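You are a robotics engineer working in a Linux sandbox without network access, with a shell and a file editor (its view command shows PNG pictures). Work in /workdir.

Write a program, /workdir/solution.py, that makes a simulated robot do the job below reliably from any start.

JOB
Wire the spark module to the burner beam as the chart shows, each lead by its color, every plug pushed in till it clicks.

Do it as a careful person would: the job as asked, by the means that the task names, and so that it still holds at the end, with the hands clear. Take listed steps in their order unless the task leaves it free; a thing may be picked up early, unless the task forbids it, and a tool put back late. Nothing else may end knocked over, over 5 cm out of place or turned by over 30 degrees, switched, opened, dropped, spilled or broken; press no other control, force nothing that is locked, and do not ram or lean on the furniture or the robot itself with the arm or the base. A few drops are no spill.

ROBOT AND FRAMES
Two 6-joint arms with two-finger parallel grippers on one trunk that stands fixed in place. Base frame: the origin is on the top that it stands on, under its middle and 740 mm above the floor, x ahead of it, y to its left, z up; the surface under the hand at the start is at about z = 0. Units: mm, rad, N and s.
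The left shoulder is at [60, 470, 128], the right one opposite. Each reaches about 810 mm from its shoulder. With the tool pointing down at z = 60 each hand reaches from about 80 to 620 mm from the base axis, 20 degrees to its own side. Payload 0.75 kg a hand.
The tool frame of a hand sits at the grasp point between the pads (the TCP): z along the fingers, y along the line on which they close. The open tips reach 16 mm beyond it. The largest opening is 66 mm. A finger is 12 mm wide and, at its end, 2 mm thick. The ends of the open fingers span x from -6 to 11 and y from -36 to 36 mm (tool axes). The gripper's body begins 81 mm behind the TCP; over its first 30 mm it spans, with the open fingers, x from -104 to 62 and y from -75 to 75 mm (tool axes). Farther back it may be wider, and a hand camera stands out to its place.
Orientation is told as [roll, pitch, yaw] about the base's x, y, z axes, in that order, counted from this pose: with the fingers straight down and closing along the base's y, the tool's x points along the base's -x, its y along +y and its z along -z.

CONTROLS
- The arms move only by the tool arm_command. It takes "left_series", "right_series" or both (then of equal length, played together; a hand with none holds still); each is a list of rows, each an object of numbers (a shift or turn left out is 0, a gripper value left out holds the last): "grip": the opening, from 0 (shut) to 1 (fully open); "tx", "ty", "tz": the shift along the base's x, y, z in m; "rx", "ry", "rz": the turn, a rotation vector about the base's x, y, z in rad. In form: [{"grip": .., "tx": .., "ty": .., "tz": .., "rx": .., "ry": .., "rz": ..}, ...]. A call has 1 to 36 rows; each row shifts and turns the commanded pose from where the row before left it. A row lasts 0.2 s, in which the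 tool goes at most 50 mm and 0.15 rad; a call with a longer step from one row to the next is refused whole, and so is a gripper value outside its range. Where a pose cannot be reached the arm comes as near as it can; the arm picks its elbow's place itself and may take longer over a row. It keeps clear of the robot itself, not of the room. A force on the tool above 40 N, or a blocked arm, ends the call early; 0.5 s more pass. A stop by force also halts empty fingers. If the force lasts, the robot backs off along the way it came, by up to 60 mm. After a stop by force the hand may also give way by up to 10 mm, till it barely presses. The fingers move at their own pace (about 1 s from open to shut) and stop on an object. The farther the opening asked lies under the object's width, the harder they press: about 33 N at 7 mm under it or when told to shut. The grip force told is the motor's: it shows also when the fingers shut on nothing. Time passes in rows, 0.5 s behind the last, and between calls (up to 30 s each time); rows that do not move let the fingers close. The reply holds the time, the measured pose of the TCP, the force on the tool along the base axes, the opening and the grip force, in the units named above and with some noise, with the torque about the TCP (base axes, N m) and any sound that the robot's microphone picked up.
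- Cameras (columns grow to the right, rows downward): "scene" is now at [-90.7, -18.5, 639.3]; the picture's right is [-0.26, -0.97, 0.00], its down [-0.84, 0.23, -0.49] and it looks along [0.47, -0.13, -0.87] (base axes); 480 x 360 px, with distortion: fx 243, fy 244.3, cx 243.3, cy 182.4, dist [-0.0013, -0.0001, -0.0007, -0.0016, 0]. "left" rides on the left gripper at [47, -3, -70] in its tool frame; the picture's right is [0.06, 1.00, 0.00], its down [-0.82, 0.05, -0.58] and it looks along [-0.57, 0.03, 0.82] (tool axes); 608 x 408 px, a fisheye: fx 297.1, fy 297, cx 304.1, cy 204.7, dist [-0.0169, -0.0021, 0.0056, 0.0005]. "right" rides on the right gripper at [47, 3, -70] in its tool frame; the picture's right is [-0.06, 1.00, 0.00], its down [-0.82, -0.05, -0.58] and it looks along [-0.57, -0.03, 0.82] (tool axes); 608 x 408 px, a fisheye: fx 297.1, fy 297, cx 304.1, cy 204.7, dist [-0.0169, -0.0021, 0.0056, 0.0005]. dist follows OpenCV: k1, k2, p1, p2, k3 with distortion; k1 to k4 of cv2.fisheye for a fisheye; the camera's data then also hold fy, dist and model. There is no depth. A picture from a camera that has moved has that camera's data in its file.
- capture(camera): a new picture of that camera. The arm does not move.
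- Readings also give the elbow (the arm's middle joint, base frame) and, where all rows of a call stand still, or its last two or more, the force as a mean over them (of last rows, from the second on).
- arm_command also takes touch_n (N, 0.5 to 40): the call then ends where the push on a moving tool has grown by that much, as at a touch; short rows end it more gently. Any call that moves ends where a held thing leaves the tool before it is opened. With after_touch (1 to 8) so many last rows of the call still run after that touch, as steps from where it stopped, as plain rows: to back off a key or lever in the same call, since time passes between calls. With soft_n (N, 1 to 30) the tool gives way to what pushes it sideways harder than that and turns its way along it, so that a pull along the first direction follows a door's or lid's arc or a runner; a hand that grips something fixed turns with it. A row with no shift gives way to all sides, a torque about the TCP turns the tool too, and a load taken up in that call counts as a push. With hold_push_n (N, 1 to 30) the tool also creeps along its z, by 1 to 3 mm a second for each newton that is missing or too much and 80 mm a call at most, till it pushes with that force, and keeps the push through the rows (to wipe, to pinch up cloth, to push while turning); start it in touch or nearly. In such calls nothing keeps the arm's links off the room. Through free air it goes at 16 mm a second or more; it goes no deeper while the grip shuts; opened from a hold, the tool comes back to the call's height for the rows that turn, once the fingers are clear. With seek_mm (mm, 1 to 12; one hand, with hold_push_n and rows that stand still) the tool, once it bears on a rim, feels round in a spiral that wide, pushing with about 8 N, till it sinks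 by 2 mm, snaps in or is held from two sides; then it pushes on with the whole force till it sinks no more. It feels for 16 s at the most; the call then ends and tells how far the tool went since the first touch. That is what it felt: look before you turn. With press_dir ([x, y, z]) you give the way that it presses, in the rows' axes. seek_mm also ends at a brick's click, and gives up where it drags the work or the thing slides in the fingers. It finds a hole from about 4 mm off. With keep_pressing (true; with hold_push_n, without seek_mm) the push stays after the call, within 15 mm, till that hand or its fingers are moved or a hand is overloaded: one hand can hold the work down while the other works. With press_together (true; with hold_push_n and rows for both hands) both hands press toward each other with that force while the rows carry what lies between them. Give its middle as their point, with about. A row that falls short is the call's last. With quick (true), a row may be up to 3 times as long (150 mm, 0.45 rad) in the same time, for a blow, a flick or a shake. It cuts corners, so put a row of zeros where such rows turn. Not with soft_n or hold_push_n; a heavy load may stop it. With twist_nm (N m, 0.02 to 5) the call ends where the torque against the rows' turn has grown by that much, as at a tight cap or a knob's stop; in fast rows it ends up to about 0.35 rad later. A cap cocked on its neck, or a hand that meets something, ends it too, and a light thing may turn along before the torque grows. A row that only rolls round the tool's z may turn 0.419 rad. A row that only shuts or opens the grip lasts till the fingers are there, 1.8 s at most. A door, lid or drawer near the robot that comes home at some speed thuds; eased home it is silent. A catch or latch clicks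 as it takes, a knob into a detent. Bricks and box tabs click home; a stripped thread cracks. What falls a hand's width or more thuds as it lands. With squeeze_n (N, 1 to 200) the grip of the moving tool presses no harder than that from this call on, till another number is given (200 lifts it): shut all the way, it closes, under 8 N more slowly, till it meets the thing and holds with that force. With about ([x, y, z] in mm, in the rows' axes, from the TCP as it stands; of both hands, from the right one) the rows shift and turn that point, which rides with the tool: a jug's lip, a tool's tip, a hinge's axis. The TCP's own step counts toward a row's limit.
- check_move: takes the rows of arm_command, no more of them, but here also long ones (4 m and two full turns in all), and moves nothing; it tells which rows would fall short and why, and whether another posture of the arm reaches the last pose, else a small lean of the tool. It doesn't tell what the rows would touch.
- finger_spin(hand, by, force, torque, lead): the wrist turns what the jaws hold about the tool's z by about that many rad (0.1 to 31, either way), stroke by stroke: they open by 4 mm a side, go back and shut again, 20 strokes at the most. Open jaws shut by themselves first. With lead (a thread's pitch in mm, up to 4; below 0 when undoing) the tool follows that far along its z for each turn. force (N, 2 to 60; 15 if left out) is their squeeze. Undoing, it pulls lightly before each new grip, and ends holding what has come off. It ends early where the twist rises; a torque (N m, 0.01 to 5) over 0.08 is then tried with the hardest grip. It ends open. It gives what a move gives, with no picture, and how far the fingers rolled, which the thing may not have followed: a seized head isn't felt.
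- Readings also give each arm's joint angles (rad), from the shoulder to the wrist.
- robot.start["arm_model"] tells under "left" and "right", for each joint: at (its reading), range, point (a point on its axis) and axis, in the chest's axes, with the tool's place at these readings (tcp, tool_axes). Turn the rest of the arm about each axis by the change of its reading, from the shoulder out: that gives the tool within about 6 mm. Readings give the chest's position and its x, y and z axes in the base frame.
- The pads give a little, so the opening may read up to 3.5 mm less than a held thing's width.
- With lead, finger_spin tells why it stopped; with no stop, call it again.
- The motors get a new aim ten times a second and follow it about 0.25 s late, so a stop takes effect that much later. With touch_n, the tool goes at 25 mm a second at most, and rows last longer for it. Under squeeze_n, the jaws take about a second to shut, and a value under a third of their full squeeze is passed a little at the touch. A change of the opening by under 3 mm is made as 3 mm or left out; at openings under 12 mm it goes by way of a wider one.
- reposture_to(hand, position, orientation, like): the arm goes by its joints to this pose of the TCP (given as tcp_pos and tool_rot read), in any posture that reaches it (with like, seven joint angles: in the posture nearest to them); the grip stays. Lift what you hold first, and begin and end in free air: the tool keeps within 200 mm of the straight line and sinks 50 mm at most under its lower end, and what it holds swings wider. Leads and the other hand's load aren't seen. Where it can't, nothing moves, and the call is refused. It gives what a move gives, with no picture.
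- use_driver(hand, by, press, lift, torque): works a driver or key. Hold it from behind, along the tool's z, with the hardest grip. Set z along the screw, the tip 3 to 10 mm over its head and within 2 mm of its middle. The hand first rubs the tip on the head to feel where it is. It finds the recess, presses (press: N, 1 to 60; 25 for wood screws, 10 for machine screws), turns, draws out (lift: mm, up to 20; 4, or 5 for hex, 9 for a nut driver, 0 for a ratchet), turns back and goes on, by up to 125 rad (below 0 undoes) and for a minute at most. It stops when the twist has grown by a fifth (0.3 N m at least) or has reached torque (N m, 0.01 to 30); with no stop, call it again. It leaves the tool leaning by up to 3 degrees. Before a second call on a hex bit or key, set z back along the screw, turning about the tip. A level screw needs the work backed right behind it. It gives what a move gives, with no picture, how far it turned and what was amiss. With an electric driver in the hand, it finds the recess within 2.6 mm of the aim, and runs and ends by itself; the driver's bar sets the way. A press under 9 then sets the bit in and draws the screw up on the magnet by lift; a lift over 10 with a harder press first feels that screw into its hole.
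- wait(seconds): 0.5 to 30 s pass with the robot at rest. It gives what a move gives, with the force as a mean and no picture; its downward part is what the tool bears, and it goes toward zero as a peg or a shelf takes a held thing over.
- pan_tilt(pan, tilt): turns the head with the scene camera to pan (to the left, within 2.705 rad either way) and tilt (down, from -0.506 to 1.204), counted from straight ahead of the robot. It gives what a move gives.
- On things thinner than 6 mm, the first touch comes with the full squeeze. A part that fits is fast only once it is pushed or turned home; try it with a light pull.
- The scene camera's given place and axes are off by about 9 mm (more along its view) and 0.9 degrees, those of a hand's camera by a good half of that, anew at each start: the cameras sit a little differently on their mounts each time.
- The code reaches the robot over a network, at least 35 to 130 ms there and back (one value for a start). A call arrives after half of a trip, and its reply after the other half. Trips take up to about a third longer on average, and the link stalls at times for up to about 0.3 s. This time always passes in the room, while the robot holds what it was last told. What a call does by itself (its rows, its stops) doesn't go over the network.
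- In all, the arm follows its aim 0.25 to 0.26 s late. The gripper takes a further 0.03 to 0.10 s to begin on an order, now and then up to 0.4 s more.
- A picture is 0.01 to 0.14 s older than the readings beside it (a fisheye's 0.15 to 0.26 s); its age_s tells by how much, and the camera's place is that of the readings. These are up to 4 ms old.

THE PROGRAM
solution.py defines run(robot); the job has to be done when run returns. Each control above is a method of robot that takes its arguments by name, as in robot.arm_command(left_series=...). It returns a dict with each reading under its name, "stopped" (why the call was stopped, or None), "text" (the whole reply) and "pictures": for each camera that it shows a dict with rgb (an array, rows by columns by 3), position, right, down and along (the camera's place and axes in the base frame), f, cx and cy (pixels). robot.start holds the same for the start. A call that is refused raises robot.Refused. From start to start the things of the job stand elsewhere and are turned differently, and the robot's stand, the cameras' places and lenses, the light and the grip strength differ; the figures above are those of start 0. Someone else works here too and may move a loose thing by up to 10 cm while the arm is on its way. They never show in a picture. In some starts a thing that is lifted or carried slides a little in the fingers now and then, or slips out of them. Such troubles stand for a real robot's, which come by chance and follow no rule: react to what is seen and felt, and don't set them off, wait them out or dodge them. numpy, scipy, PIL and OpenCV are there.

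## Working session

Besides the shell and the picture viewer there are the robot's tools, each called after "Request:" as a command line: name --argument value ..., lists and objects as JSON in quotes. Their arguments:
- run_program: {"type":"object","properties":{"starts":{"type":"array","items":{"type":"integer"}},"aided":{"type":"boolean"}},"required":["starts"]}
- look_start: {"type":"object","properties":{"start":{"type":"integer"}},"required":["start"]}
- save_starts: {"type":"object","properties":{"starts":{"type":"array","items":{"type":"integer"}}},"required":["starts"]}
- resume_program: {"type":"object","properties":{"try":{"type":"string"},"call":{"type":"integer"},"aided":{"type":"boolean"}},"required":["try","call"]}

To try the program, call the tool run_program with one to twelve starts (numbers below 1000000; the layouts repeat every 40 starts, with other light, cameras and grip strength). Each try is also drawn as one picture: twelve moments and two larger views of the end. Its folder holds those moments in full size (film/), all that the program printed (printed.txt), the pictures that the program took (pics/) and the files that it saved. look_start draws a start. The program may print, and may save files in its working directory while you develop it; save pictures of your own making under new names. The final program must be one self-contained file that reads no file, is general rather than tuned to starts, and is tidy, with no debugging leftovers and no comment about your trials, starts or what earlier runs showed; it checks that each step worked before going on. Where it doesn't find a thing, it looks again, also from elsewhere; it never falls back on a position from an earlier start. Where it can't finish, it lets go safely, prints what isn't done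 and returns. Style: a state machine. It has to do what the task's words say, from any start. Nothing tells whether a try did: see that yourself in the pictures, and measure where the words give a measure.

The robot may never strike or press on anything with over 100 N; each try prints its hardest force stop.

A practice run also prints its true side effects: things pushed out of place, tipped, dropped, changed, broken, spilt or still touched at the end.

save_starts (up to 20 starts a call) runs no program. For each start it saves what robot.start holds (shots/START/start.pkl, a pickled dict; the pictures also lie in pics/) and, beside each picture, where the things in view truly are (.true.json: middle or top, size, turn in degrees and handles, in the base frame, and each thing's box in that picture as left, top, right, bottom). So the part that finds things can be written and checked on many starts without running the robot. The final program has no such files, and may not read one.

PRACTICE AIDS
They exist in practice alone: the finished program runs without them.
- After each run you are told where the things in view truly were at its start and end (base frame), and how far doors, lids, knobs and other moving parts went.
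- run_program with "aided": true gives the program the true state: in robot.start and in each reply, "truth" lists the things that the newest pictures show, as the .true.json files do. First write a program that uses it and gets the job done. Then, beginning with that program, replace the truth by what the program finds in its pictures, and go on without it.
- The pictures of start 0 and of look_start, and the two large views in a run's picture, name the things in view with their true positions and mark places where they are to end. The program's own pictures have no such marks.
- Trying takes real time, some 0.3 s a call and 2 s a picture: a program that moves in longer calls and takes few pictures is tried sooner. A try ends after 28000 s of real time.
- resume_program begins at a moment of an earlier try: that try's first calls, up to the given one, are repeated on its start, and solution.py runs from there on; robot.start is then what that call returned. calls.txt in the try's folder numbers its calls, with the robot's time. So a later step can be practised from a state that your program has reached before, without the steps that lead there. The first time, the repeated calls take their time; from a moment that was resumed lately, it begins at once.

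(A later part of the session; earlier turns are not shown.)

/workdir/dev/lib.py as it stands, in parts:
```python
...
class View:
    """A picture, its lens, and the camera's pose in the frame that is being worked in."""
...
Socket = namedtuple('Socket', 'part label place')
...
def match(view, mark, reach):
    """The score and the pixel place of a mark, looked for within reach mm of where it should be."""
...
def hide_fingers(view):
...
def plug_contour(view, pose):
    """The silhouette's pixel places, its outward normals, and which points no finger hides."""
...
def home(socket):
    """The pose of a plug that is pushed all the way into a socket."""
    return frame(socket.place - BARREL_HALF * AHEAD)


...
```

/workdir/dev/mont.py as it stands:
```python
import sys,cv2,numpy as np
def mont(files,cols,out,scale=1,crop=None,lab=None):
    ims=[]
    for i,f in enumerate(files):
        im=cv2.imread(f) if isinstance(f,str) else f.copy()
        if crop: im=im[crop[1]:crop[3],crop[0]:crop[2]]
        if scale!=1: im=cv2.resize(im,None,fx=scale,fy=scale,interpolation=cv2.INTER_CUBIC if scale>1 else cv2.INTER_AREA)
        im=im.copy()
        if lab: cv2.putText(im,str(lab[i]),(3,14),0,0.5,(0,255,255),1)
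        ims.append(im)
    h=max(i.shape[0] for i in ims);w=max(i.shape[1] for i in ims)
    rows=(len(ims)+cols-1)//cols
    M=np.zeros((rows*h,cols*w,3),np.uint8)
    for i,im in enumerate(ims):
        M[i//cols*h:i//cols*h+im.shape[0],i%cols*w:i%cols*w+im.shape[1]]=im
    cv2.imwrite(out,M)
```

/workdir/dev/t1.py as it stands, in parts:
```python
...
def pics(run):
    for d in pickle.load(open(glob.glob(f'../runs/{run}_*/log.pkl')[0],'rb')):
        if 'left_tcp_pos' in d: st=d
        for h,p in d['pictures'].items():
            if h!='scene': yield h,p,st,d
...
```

View /workdir/runs/012_start0/film.png

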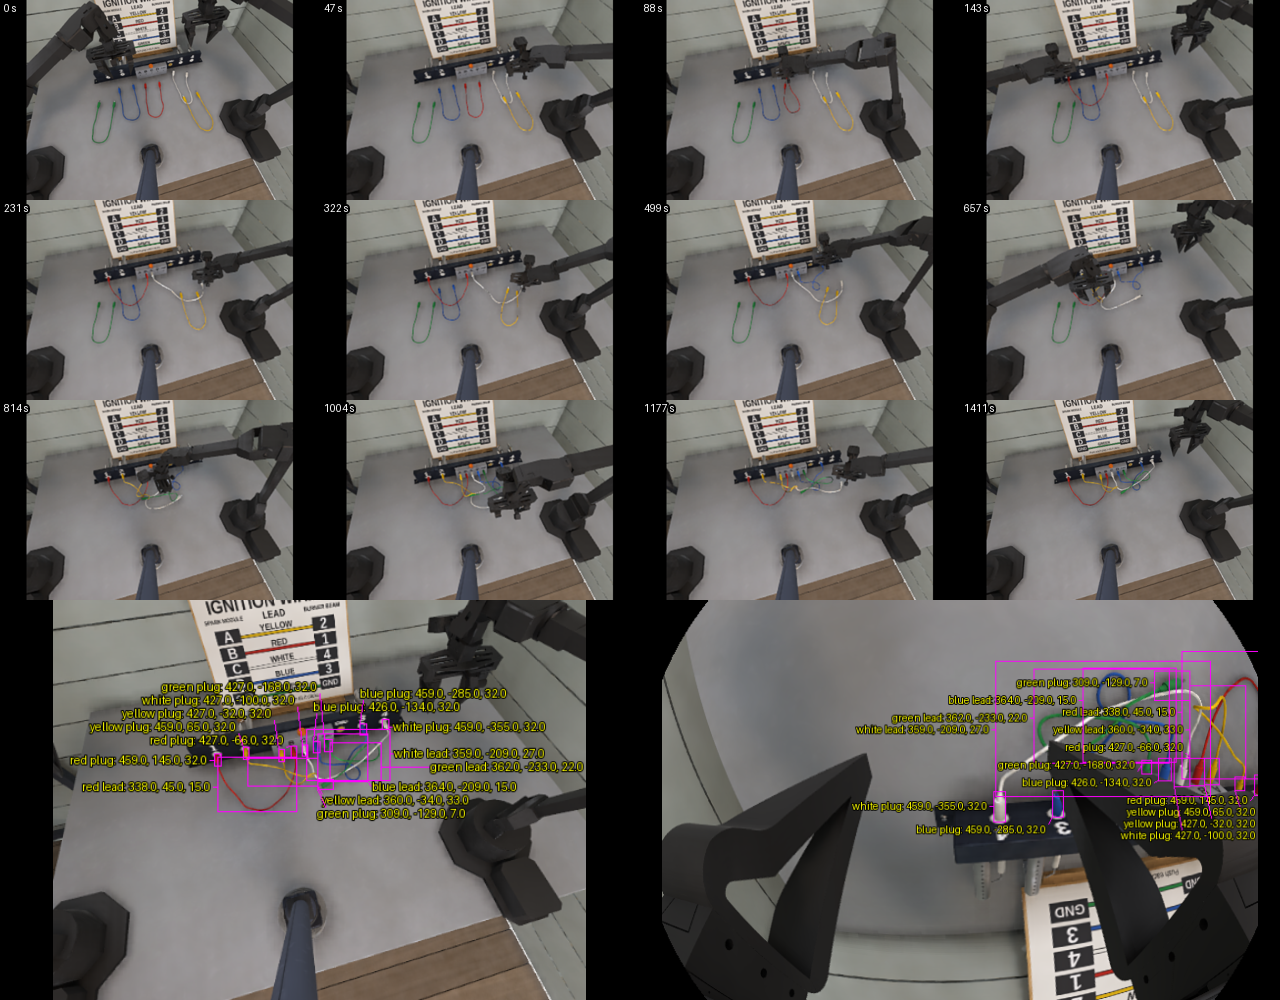

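```bash
cd /workdir/dev; cat > see.py <<'E'
"""see.py RUN pics(comma or a-b) [cols] [scale] [crop]: the pictures of a run with the fits drawn in"""
from lib import *
import sys,pickle,glob
from mont import mont
np.set_printoptions(precision=1,suppress=True,linewidth=200)
def folder(run): return sorted(glob.glob(f'/workdir/runs/{int(run):03d}_*'))[0]
def load(run):
    r=folder(run);L={d['pic']:d for d in pickle.load(open(r+'/log.pkl','rb'))}
    files=sorted((f for f in glob.glob(r+'/pics/*.png') if '/000_' not in f),key=lambda f:int(f.split('/')[-1].split('_')[0]))
    for k,d in L.items(): d['file']=files[k-1] if k<=len(files) else None
    return L
def view(d):
    v=View(dict(d['raw'],rgb=cv2.imread(d['file'])[...,::-1]));v.pose,v.mount,v.opening,v.marks=d['pose'],d['mount'],d['opening'],d['marks']
    hide_fingers(v);v.seated=[home(Socket(*s)) for s in d['seated']];return v
def draw(d,sc=1,fits=None,v=None):
    v=v or view(d);im=cv2.resize(v.rgb[...,::-1].astype(np.uint8),None,fx=sc,fy=sc,interpolation=cv2.INTER_CUBIC)
    def P(p): return tuple(np.round((np.asarray(p)+.5)*sc-.5).astype(int))
    for p in v.marks.values(): cv2.circle(im,P(p),2,(0,255,0),-1)
    for c,e,r,a in (d['fits'] if fits is None else fits):
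        T=r if r is not None else e;px,_,sh=plug_contour(v,T)
        for p,s in zip(px,sh): cv2.circle(im,P(p),1,((255,255,0) if r is not None else (255,0,255)) if s else (90,90,90),-1)
    return im
if __name__=='__main__':
    L=load(sys.argv[1]);ks=[]
    for p in sys.argv[2].split(','): ks+=list(range(int(p.split('-')[0]),int(p.split('-')[-1])+1))
    ks=[k for k in ks if k in L]
    cols=int(sys.argv[3]) if len(sys.argv)>3 else 3;sc=float(sys.argv[4]) if len(sys.argv)>4 else 0.85
    crop=[int(int(x)*sc) for x in sys.argv[5].split(',')] if len(sys.argv)>5 else None
    mont([draw(L[k],sc) for k in ks],cols,'/workdir/v/a.png',crop=crop,lab=[f"{k} {L[k]['state']}" for k in ks])
E
cat > brief.sh <<'E'
#!/bin/bash
# brief.sh RUN: errands and troubles
d=$(ls -d /workdir/runs/$(printf %03d $1)_*); awk '/pic[0-9]+/{match($0,/pic[0-9]+/);p=substr($0,RSTART,RLENGTH)} /^CHOOSE|^INSPECT/{c=$3} /errand/{print c, p, $0} /TROUBLE|STOPPED|^UNCOVER|Traceback|Error/{print "      ", p, substr($0,1,110)} /HEARD/{print "      ",p,$0}' $d/trace.txt | sed 's/  */ /g; s/ r0.0//g' | cut -c1-170
E
chmod +x brief.sh; ./brief.sh 12 | head -70; ls ../runs/012_start0/pics | head; sed -n 230,275p ../runs/012_start0/trace.txt | cut -c1-150
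```

```text
#39 pic18 errand right 0.5 False [-72.3 -26.1 6. ] y-8.4 -> ('module', 'B') [-12.8 34. 32. ] y0.0 roll 0.00
 pic25 HEARD snap
#66 pic27 errand left 0.5 False [-61.5 55.4 7.5] y-15.9 -> ('beam', '1') [ 19.2 245. 32. ] y0.0 roll 0.00
 pic35 HEARD snap
#95 pic37 errand right 0.5 False [ -13.9 -127. 6.8] y-22.6 -> ('module', 'C') [-12.8 0. 32. ] y0.0 roll 0.00
 pic44 HEARD snap
#122 pic46 errand right 0.5 False [ -44.2 -199. 4.6] y-33.1 -> ('beam', '4') [ 19.2 -255. 32. ] y0.0 roll -0.25
 pic56 TROUBLE the white plug does not line up with its socket
#150 pic57 errand right 0.3 False [-127.1 -260.1 7.1] y-10.9 -> ('beam', '4') [ 19.2 -255. 32. ] y0.0 roll 0.00
 pic64 TROUBLE the white plug is not to be made out in the fingers
#175 pic65 errand right 0.4 False [-126.9 -256.9 6.6] y-14.0 -> ('beam', '4') [ 19.2 -255. 32. ] y0.0 roll 0.00
 pic71 TROUBLE the white plug is not to be made out in the fingers
#195 pic72 errand right 0.5 False [-128.5 -252.7 7.6] y-20.1 -> ('beam', '4') [ 19.2 -255. 32. ] y0.0 roll -0.25
 pic77 TROUBLE the white plug is not to be made out in the fingers
#213 pic78 errand right 0.5 False [-130.2 -253.9 7.1] y-22.8 -> ('beam', '4') [ 19.2 -255. 32. ] y0.0 roll -0.25
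 pic83 TROUBLE the white plug is not to be made out in the fingers
 pic83 STOPPED stopped in row 1 (right hand): the force on the tool passed its limit at 49 N (the readings are f
 pic83 TROUBLE the right arm was stopped: stopped in row 1 (right hand): the force on the tool passed its limit at 
#232 pic84 errand right 0.4 False [-129. -259.2 7.6] y-22.8 -> ('beam', '4') [ 19.2 -255. 32. ] y0.0 roll 0.00
 pic89 TROUBLE the white plug is not to be made out in the fingers
#250 pic90 errand right 0.5 False [-131.3 -251.5 6.7] y-22.5 -> ('beam', '4') [ 19.2 -255. 32. ] y0.0 roll -0.25
 pic95 TROUBLE the white plug is not to be made out in the fingers
#268 pic97 errand left 0.5 False [-56.2 199.8 8. ] y1.7 -> None [-130. 152.2 6.5] y0.0 roll 0.00
#284 pic101 errand right 0.5 False [-113.7 146.1 7.5] y3.6 -> ('module', 'D') [-12.8 -34. 32. ] y0.0 roll 0.00
 pic109 HEARD snap
#314 pic111 errand right 0.5 False [-48.2 109.5 6.9] y58.0 -> ('beam', '3') [ 19.2 -185. 32. ] y0.0 roll 0.00
 pic118 HEARD snap
#343 pic120 errand right 0.5 False [-183.2 -209.9 6.5] y-23.2 -> ('module', 'A') [-12.8 68. 32. ] y0.0 roll 0.00
 pic125 STOPPED stopped in row 1 (right hand): the force on the tool passed its limit at 43 N (the readings are f
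 pic125 TROUBLE the right arm was stopped: stopped in row 1 (right hand): the force on the tool passed its limit at 
#361 pic126 errand right 0.5 False [-183.5 -212.6 6.7] y-23.4 -> ('module', 'A') [-12.8 68. 32. ] y0.0 roll 0.00
 pic133 HEARD snap
#387 pic135 errand right 0.5 False [-146.8 -134.3 7.1] y-92.2 -> ('beam', '2') [ 19.2 165. 32. ] y0.0 roll 0.25
 pic145 TROUBLE the yellow plug does not line up with its socket
#415 pic146 errand left 0.5 False [-125.1 165.5 5.8] y27.5 -> ('beam', '2') [ 19.2 165. 32. ] y0.0 roll 0.00
 pic153 HEARD snap
#443 pic156 errand left 0.5 False [-137.2 236.1 4.9] y-14.1 -> None [-190. 172.9 6.5] y0.0 roll 0.00
#458 pic161 errand left 0.5 False [-118.1 313.1 5.9] y0.1 -> None [-130. 153.4 6.5] y0.0 roll 0.00
#473 pic165 errand right 0.5 False [-178.9 160. 6. ] y41.7 -> ('module', 'GND') [-12.8 -68. 32. ] y0.0 roll 0.00
 pic172 TROUBLE the fingers do not get down round the green plug
#492 pic173 errand right 0.5 False [-186.2 181.9 4.4] y49.3 -> ('module', 'GND') [-12.8 -68. 32. ] y0.0 roll 0.00
 pic179 HEARD snap
#517 pic181 errand right 0.5 False [-148.9 122.8 11.2] y75.3 -> ('beam', 'GND') [ 19.2 -120. 32. ] y0.0 roll 0.00
 pic182 UNCOVER green #523 sim 775 real 855
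#531 pic184 errand right 0.5 False [-144.6 76.8 9.4] y84.4 -> ('beam', 'GND') [ 19.2 -120. 32. ] y0.0 roll 0.00
 pic185 UNCOVER green #535 sim 803 real 878
#543 pic192 errand right 0.5 False [-125.7 41.2 4. ] y79.2 -> ('beam', 'GND') [ 19.2 -120. 32. ] y0.0 roll 0.00
 pic193 TROUBLE the green plug is no longer where it was
#561 pic199 errand right 0.5 False [-125.5 40.8 5.2] y79.1 -> ('beam', 'GND') [ 19.2 -120. 32. ] y0.0 roll 0.00
 pic200 TROUBLE the green plug is no longer where it was
#579 pic206 errand right 0.4 False [-124.4 41.2 4.4] y75.7 -> ('beam', 'GND') [ 19.2 -120. 32. ] y0.0 roll 0.00
 pic207 TROUBLE the green plug is no longer where it was
#597 pic213 errand right 0.4 False [-125.4 40.5 5.1] y78.2 -> ('beam', 'GND') [ 19.2 -120. 32. ] y0.0 roll 0.00
 pic214 TROUBLE the green plug is no longer where it was
#615 pic220 errand right 0.5 False [-125. 41.2 4.6] y79.0 -> ('beam', 'GND') [ 19.2 -120. 32. ] y0.0 roll 0.00
 pic221 TROUBLE the green plug is no longer where it was
#633 pic227 errand right 0.4 False [-123.1 42.4 3.5] y74.2 -> ('beam', 'GND') [ 19.2 -120. 32. ] y0.0 roll 0.00
 pic228 TROUBLE the green plug is no longer where it was
#651 pic234 errand right 0.4 False [-124.8 40.9 4.2] y77.9 -> ('beam', 'GND') [ 19.2 -120. 32. ] y0.0 roll 0.00
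 pic235 TROUBLE the green plug is no longer where it was
#669 pic241 errand right 0.4 False [-125.3 41.3 4.2] y76.6 -> ('beam', 'GND') [ 19.2 -120. 32. ] y0.0 roll 0.00
 pic242 TROUBLE the green plug is no longer where it was
#687 pic248 errand right 0.4 False [-125.1 41.4 4.3] y78.1 -> ('beam', 'GND') [ 19.2 -120. 32. ] y0.0 roll 0.00
 pic249 TROUBLE the green plug is no longer where it was
#705 pic255 errand right 0.4 False [-125.3 41.5 4.9] y77.7 -> ('beam', 'GND') [ 19.2 -120. 32. ] y0.0 roll 0.00
 pic256 TROUBLE the green plug is no longer where it was
#723 pic257 errand right 0.5 False [-189.8 -109.4 6.7] y-49.4 -> ('beam', '4') [ 19.2 -255. 32. ] y0.0 roll -0.25
 pic267 TROUBLE the white plug does not line up with its socket
#751 pic268 errand right 0.5 False [-129.9 -257.3 7.3] y-26.1 -> ('beam', '4') [ 19.2 -255. 32. ] y0.0 roll -0.25
 pic278 TROUBLE the white plug does not line up with its socket
000_left.json
000_left.png
000_right.json
000_right.png
000_scene.json
000_scene.png
006_left.json
006_left.png
008_left.json
008_left.png
     refit white [  -8.7 -255.9   31.5] y0.1 r0.0 d [ 0.4 -0.1  0.2] T[427.0, -100.0, 32.0] y0 r0 T[430.0, -356.0, 31.0] y0 r1
     pin [-14.5  -0.9  -0.5] held [ 5.6 -0.1 10.1] vs first [-0.4 -0.1  0. ] [ 0.4 -0.7  0.7]
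   #136 r mv [   1.8 -252.1   43.2] err [ 0.3  0.4 -0. ] rot [0.1 0.1 0. ] F [-8.  -3.   0.9] w 11.7  st 0.11
   #137 pic52 r marks 0 jump [0. 0. 0.] cpu 0.1
     refit white [   1.7 -254.6   32.2] y0.0 r-0.7 d [ 0.1 -0.1  0.4] T[427.0, -100.0, 32.0] y0 r0 T[441.0, -355.0, 32.0] y0 r0
     pin [-4.1  0.5 -0.2] held [ 5.7 -0.1  9.8] vs first [-0.3 -0.1 -0.3] [ 0.3 -0.1  0.5]
   #138 r mv [   2.  -252.1   42.9] err [0.4 0.3 2.3] rot [ 0.1 -0.1 -0. ] F [ 9.8  5.1 -3.1] w 11.7  st 0.11
   #139 pic53 r marks 0 jump [0. 0. 0.] cpu 0.1
     refit white [   2.2 -254.6   34.4] y0.2 r0.2 d [ 0.  -0.1  0.5] T[427.0, -100.0, 32.0] y0 r0 T[441.0, -355.0, 34.0] y0 r1
     pin [-3.6  0.5  2.5] held [ 5.7 -0.1  9.7] vs first [-0.3 -0.1 -0.4] [ 0.2 -0.2  0.4]
   #140 r mv [   2.  -252.1   42.9] err [-1.1 -0.3 -1.3] rot [-0.1 -0.  -0. ] F [0.8 0.  5.8] w 11.7  st 0.12
   #141 pic54 r marks 0 jump [0. 0. 0.] cpu 0.2
     refit white [   0.9 -255.4   30.5] y-0.1 r0.3 d [ 0.3 -0.1  0.3] T[427.0, -100.0, 32.0] y0 r0 T[440.0, -355.0, 30.0] y0 r1
     pin [-4.8 -0.5 -1.4] held [ 5.6 -0.1 10. ] vs first [-0.4 -0.1 -0.1] [ 0.3 -0.4  0.5]
   #142 r mv [   1.8 -252.    43.1] err [1.2 0.8 2.6] rot [ 0.2 -0.3  0. ] F [ 0.6  1.3 -5.8] w 11.7  st 0.11
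   #143 pic55 r marks 0 jump [0. 0. 0.] cpu 0.2
     refit white [   2.8 -254.1   34.7] y0.3 r0.2 d [ 0.1 -0.1  0.4] T[427.0, -100.0, 32.0] y0 r0 T[442.0, -354.0, 35.0] y0 r1
     pin [-2.9  1.   2.8] held [ 5.7 -0.1  9.8] vs first [-0.3 -0.1 -0.3] [ 0.2 -0.4  0.3]
   #144 r mv [   2.  -252.1   43. ] err [-0.1 -0.6 -1.2] rot [-0.1  0.2 -0. ] F [1.4 1.7 3.2] w 11.7  st 0.10
   #145 pic56 r marks 0 jump [0. 0. 0.] cpu 0.1
     refit white [   1.7 -255.8   30.7] y-0.4 r-0.1 d [ 0.2 -0.1  0.3] T[427.0, -100.0, 32.0] y0 r0 T[441.0, -356.0, 31.0] y0 r1
     pin [-4.  -0.9 -1.4] held [ 5.7 -0.1  9.9] vs first [-0.3 -0.1 -0.2] [ 0.3 -0.4  0.6]
  TROUBLE the white plug does not line up with its socket
RECOVER white #145 sim 212 real 224
   #146 r mv [ -49.8 -252.8   41.8] err [0.8 1.3 2.9] rot [-0.  -0.1 -0.1] F [ 9.1  3.5 -5.1] w 11.7  st 0.06
   #147 r mv [-129.9 -255.6   62.9] err [-0.8 -1.4  0.3] rot [-0.1 -0.2 -0.3] F [0.  1.1 5.4] w 11.7  st 0.34
   #148 r mv [-129.9 -255.6   18.4] err [ 0.1 -0.9 -0.1] rot [-0.  -0.  -0.1] F [-0.4  2.4  5.2] w 11.7  st 0.73
   #149 grip 24.0 -> 23.3 sq 0.1
   #150 r mv [-129.9 -255.6   67.9] err [1.1 1.2 3.4] rot [ 0.7 -0.4 -0.1] F [ 1.5 -0.2 -7.8] w 23.5  st 0.31
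CHOOSE white #150 sim 222 real 234
LOCATE white #150 sim 222 real 234
   #151 r mv [-160.3 -255.8  180. ] err [ 1.8  1.6 -2.2] rot [-0.6  0.6 -0.1] F [-6.4 -1.9 -5.1] w 66.0  st 0.00
   #152 pic57 r marks 4 jump [0. 0. 0.] cpu 0.5
     found white ['1.07 [-127.1 -260.1    7.1] y-10.9 r-2.6'] T[427.0, -100.0, 32.0] y0 r0 T[312.0, -360.0, 7.0] y-13 r-5
PLAN white #152 sim 224 real 237
   errand right 0.3 False [-127.1 -260.1    7.1] y-10.9 r0.0 -> ('beam', '4') [  19.2 -255.    32. ] y0.0 r0.0 roll 0.00
REACH white #152 sim 224 real 237
   #153 r mv [-125.4 -260.4   67.3] err [-3.1 -2.1 -0.3] rot [-0.4  0.2  0.3] F [ 1.3 -0.5  5. ] w 44.0  st 0.00
   #154 pic58 r marks 2 jump [-0.1 -0.1  0. ] cpu 0.4
     found white ['1.20 [-126.8 -260.3    6.3] y-10.6 r-4.3'] T[427.0, -100.0, 32.0] y0 r0 T[312.0, -360.0, 7.0] y-13 r-5
   #155 r mv [-125.1 -260.7   31.6] err [-0.3 -0.4 -0.7] rot [ 0.  -0.2 -0.4] F [-0.1  2.6  4.9] w 26.8  st 0.20
   #156 pic59 r marks 0 jump [0. 0. 0.] cpu 0.1
     refit white [-127.  -260.4    6.7] y-10.8 r-4.5 d [-0.2 -0.1  0.4] T[427.0, -100.0, 32.0] y0 r0 T[312.0, -360.0, 7.0] y-13 r-5
   #157 r mv [-125.2 -260.7   17. ] err [ 0.  -0.5  0.8] rot [ 0.  0. -0.] F [-1.3  2.3 12. ] w 26.8  st 0.31
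   #158 pic60 r marks 0 jump [0. 0. 0.] cpu 0.1
     refit white [-126.9 -260.4    6.8] y-10.5 r-4.7 d [ 0.1 -0.   0.1] T[427.0, -100.0, 32.0] y0 r0 T[312.0, -360.0, 7.0] y-13 r-5
```

```bash
cd /workdir/dev; python see.py 12 50,51,52,61,62,63,64,71,77 3 1.5 130,0,480,300
```

```text
(no output)
```

View /workdir/v/a.png

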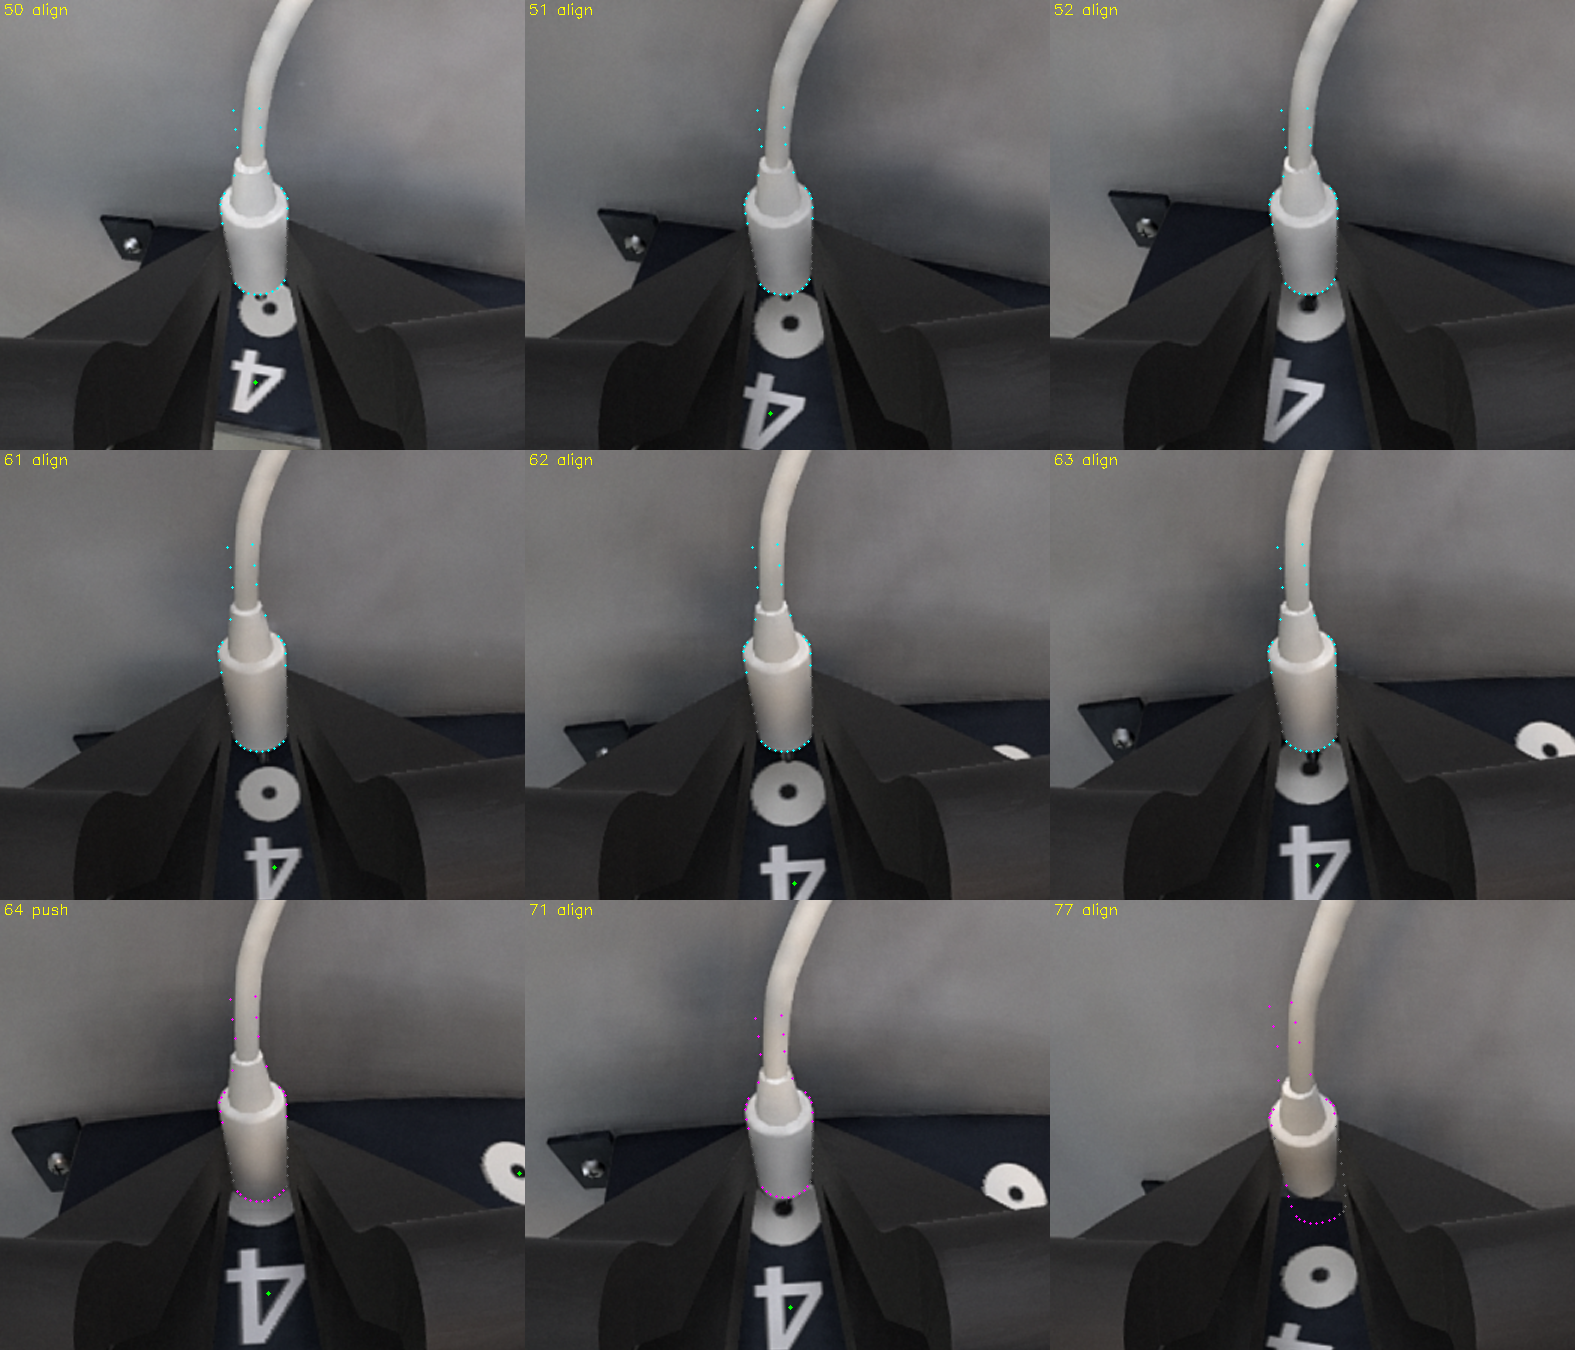

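```bash
cd /workdir/dev; python see.py 12 154,156,157,160,161,164,165,166,172,181,182,183,184,185,186,192,193,194 3 0.87 0,0,608,260; grep -n -A22 "pic122" ../runs/012_start0/trace.txt | cut -c1-170 | head -24;  grep -B12 -A8 "pic83 " ../runs/012_start0/trace.txt | cut -c1-170
```

```text
628:   #349 pic122 r marks 0 jump [0. 0. 0.] cpu 0.1
629-     refit yellow [-181.8 -210.8    6.3] y-23.8 r-5.9 d [ 0.9 -0.1  0.4] T[293.0, -268.0, 7.0] y-35 r-1 T[256.0, -311.0, 7.0] y-23 r0
630-   #350 r mv [-182.3 -210.6   16.6] err [-0.  -0.   1.6] rot [-0.1 -0.   0. ] F [-4.1  3.2 14.5] w 20.9  st 0.00
631-   #351 pic123 r marks 0 jump [0. 0. 0.] cpu 0.1
632-     refit yellow [-184.2 -210.7    7.4] y-24.0 r3.1 d [-2.4 -0.9  0.9] T[293.0, -268.0, 7.0] y-35 r0 T[255.0, -312.0, 7.0] y-24 r4
633-   #352 r mv [-184.7 -210.5   22.8] err [1.3 1.2 1.7] rot [ 0.8 -0.2 -0. ] F [ 1.9 -1.1 -7.4] w 20.7  st 0.00
634-   #353 pic124 r marks 0 jump [0. 0. 0.] cpu 0.1
635-     refit yellow [-183.1 -210.2    6.7] y-23.7 r-0.3 d [ 0.8  0.9 -0.7] T[293.0, -268.0, 7.0] y-35 r0 T[256.0, -311.0, 7.0] y-24 r0
636-   #354 r mv [-183.6 -210.    17.1] err [-0.7  0.5  1.5] rot [ 0.1 -0.4  0.2] F [-4.8  2.2 20.4] w 21.1  st 0.00
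637-   #355 pic125 r marks 0 jump [0. 0. 0.] cpu 0.1
638-     refit yellow [-183.6 -210.2    7.6] y-23.5 r2.6 d [-0.5 -0.2  0.8] T[293.0, -268.0, 7.0] y-35 r-1 T[255.0, -311.0, 7.0] y-24 r3
639-GRASP yellow #355 sim 524 real 566
640-     STOPPED stopped in row 1 (right hand): the force on the tool passed its limit at 43 N (the readings are from after the stop); the commanded pose is now the measu
641-  TROUBLE the right arm was stopped: stopped in row 1 (right hand): the force on the tool passed its limit at 43 N (the readings are from after the stop); the command
642-RECOVER yellow #356 sim 525 real 567
643-   #357 r mv [-184.4 -210.7   18.3] err [-0. -0. -0.] rot [ 0.  -0.1 -0.1] F [-0.9 -0.5 13.8] w 11.7  st 0.00
644-   #358 r mv [-184.  -211.    62.6] err [-2.5 -1.  -3. ] rot [-0.5  0.5 -0.2] F [-0.4  2.1  4. ] w 11.7  st 0.00
645-   #359 r mv [-184.  -211.    18.1] err [ 0.5 -0.3  0.3] rot [-0.   0.2  0.1] F [-3.1  2.9  9. ] w 11.7  st 0.00
646-   #360 grip 24.0 -> 23.1 sq 0.1
647-   #361 r mv [-184.  -211.    67.6] err [2.  1.4 2.5] rot [ 0.5 -0.5 -0.4] F [ 1.5 -1.  -8.1] w 23.8  st 0.00
648-CHOOSE yellow #361 sim 532 real 575
649-LOCATE yellow #361 sim 532 real 575
650-   #362 r mv [-201.5 -195.9  180. ] err [ 0.3  1.2 -3.5] rot [-0.3  0.6 -0.1] F [-6.4 -4.  -4.5] w 66.0  st 0.00
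     refit white [-130.4 -254.2    8.7] y-22.4 r-10.7 d [-0.5  0.1  0.3] T[427.0, -100.0, 32.0] y0 r0 T[308.0, -354.0, 9.0] y-28 r-11
   #220 r mv [-130.9 -254.    19. ] err [ 0.1  0.  -0.4] rot [ 0.2 -0.2 -0.2] F [1.4 1.3 5. ] w 26.6  st 0.17
   #221 pic81 r marks 0 jump [0. 0. 0.] cpu 0.1
     refit white [-130.1 -254.2    8.5] y-22.3 r-10.9 d [ 0.3  0.1 -0.1] T[427.0, -100.0, 32.0] y0 r0 T[308.0, -354.0, 9.0] y-28 r-11
GRASP white #221 sim 320 real 345
   #222 grip 0 -> 11.7 sq 32.4
ALIGN white #222 sim 322 real 346
   #223 r mv [ -36.8 -252.6   56.4] err [-0.3 -0.7 -1.8] rot [0.2 0.5 0.1] F [-7.7 -2.9  2.6] w 11.7  st 0.22
   #224 pic82 r marks 1 jump [ 0.  -0.2  0. ] cpu 0.3
     refit white [ -34.7 -254.1   47.7] y12.4 r16.3 d [-0.1  1.1  2.8] T[427.0, -100.0, 32.0] y0 r0 T[404.0, -356.0, 45.0] y1 r1
     pin [-42.1   6.3  23.1] held [2.6 1.1 6.9] vs first [-1.7  1.1 -2.3] [ -5.9 -19.2  -5.1]
   #225 r mv [  -8.3 -253.9   39.3] err [-0.6  0.1 -1.5] rot [ 0.2 -0.2  0.2] F [-8.6 -4.1 -0.6] w 11.7  st 0.00
   #226 pic83 r marks 1 jump [ 0.  -0.1  0.3] cpu 0.5
     refit white NONE T[427.0, -100.0, 32.0] y0 r0 T[429.0, -357.0, 28.0] y-14 r-14
  TROUBLE the white plug is not to be made out in the fingers
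RECOVER white #226 sim 327 real 355
   #227 r mv [ -50.1 -253.8   38.1] err [ 1.4 -0.3  2.2] rot [ 0.1  0.1 -0.3] F [ 9.1  4.9 -2.8] w 11.7  st 0.00
   #228 r mv [-130.1 -255.6   58.9] err [0.1 0.  1.6] rot [-0.3 -0.  -0.2] F [ 1.4 -0.7  5. ] w 11.7  st 0.00
   #229 r mv [-130.1 -255.6   14.4] err [ 0.3 -0.2  4.1] rot [-0.  -0.4  0.1] F [-11.3   0.7  28.3] w 11.7  st 0.33
     STOPPED stopped in row 1 (right hand): the force on the tool passed its limit at 49 N (the readings are from after the stop); the commanded pose is now the measured 
  TROUBLE the right arm was stopped: stopped in row 1 (right hand): the force on the tool passed its limit at 49 N (the readings are from after the stop); the commanded p
```

View /workdir/v/a.png

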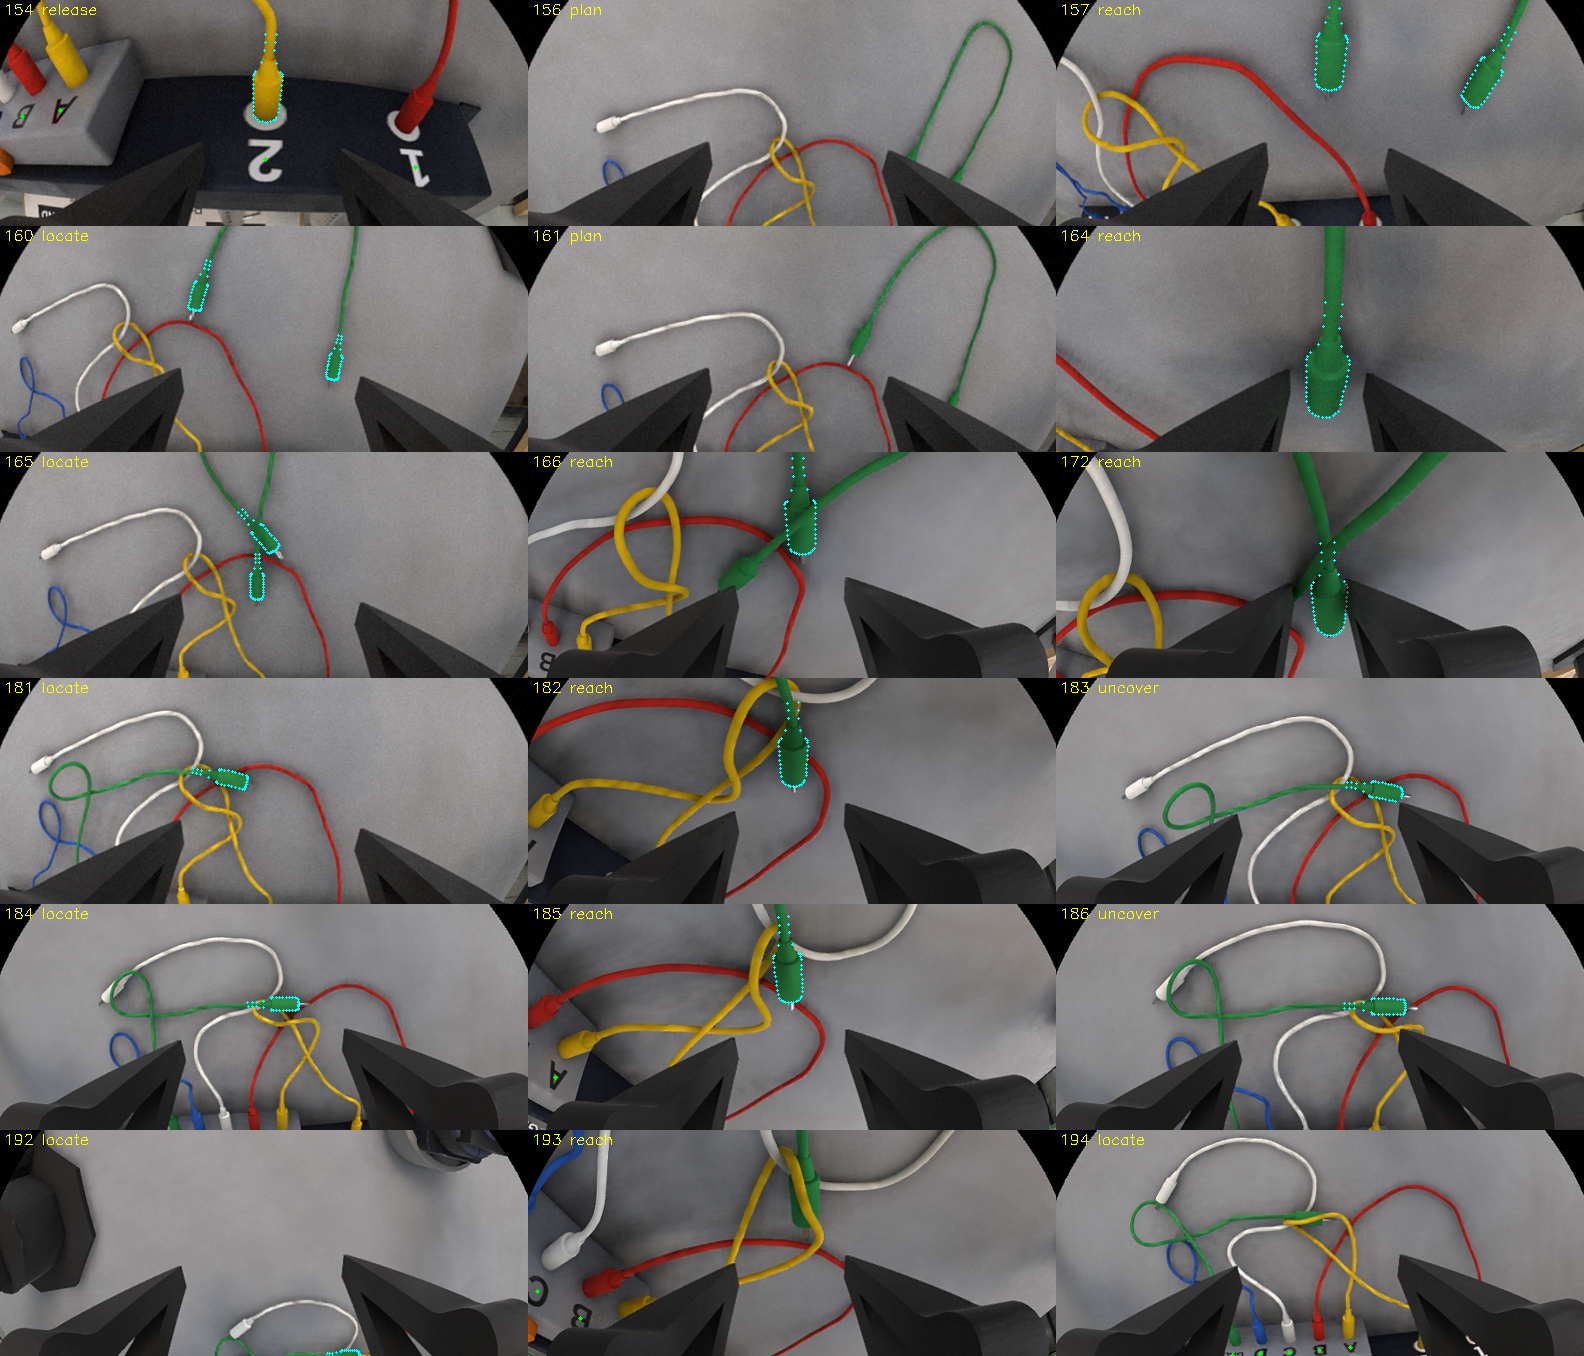

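```bash
cd /workdir/dev; cat > t9.py <<'E'
from see import *
L=load(12);ims=[]
for k in(24,34,52,61,82,77,83,89,95):
    d=L[k];v=view(d);im=draw(d,2,v=v);m=cv2.resize(v.open,None,fx=2,fy=2,interpolation=0)
    im[...,2]=np.clip(im[...,2]+(1-m)*50,0,255);ims.append(im[60:600,380:860]);print(k,d['held'][:3,3],np.degrees(np.arctan2(d['held'][2,0],-d['held'][0,0])),[ (t['centre'],t['yaw'],t['tilt']) for t in d['truth'] if 'white plug'==t['name']])
mont(ims,3,'../v/a.png')
E
python t9.py; grep -B9 -A3 "pic77 " ../runs/012_start0/trace.txt | cut -c1-170
```

```text
24 [ 5.6 -0.2  9.7] 28.328153877804958 [([425.0, -228.0, 6.0], -114.0, 90), ([393.0, -300.0, 7.0], -114.0, 90)]
34 [5.9 0.1 9.9] 30.816682240215943 [([425.0, -228.0, 6.0], -114.0, 90), ([393.0, -300.0, 7.0], -114.0, 90)]
52 [ 5.6 -0.1 10.1] 28.79861625774791 [([427.0, -100.0, 32.0], -90.0, 90), ([441.0, -355.0, 32.0], -90.0, 90)]
61 [ 5.  0. 10.] 21.889516636741213 [([427.0, -100.0, 32.0], -90.0, 90), ([406.0, -356.0, 44.0], -89.0, 90)]
82 [ 4.3 -0.   9.1] 39.68176588466538 [([427.0, -100.0, 32.0], -90.0, 90), ([404.0, -356.0, 45.0], -89.0, 91)]
77 [1.4 0.6 8.3] 10.162758898909289 [([427.0, -100.0, 32.0], -90.0, 90), ([428.0, -353.0, 29.0], -105.0, 67)]
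83 [2.6 1.1 6.9] 20.279042376922284 [([427.0, -100.0, 32.0], -90.0, 90), ([429.0, -357.0, 28.0], -104.0, 76)]
89 [1.7 0.  5.5] 2.093675791037468 [([427.0, -100.0, 32.0], -90.0, 90), ([428.0, -354.0, 26.0], -105.0, 60)]
95 [3.  1.1 8.5] 30.006508477862194 [([427.0, -100.0, 32.0], -90.0, 90), ([429.0, -356.0, 29.0], -101.0, 80)]
     refit white [-128.5 -253.3    7.6] y-19.9 r-8.1 d [ 0.  -0.5 -0.2] T[427.0, -100.0, 32.0] y0 r0 T[310.0, -353.0, 8.0] y-24 r-8
GRASP white #203 sim 293 real 316
   #204 grip 0 -> 11.7 sq 32.9
ALIGN white #204 sim 295 real 317
   #205 r mv [ -36.8 -252.3   57.5] err [ 0.4  0.1 -3.2] rot [0.2 0.4 0.3] F [-7.2 -3.   3. ] w 11.7  st 0.20
   #206 pic76 r marks 1 jump [ 0.  -0.   0.1] cpu 0.4
     refit white [ -32.5 -253.4   46.9] y12.4 r24.1 d [1.4 0.6 3.4] T[427.0, -100.0, 32.0] y0 r0 T[405.0, -355.0, 45.0] y1 r1
     pin [-41.1   6.7  25.7] held [1.4 0.6 8.3] vs first [-3.1  0.6 -1.9] [ -4.2 -26.6  -3.5]
   #207 r mv [  -8.4 -253.1   40.2] err [-0.5  2.9 -1.1] rot [0.7 0.3 0.6] F [-9.1 -4.6 -0.2] w 11.7  st 0.00
   #208 pic77 r marks 1 jump [0.1 0.  0.4] cpu 0.4
     refit white NONE T[427.0, -100.0, 32.0] y0 r0 T[428.0, -353.0, 29.0] y-15 r-23
  TROUBLE the white plug is not to be made out in the fingers
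RECOVER white #208 sim 300 real 326
```

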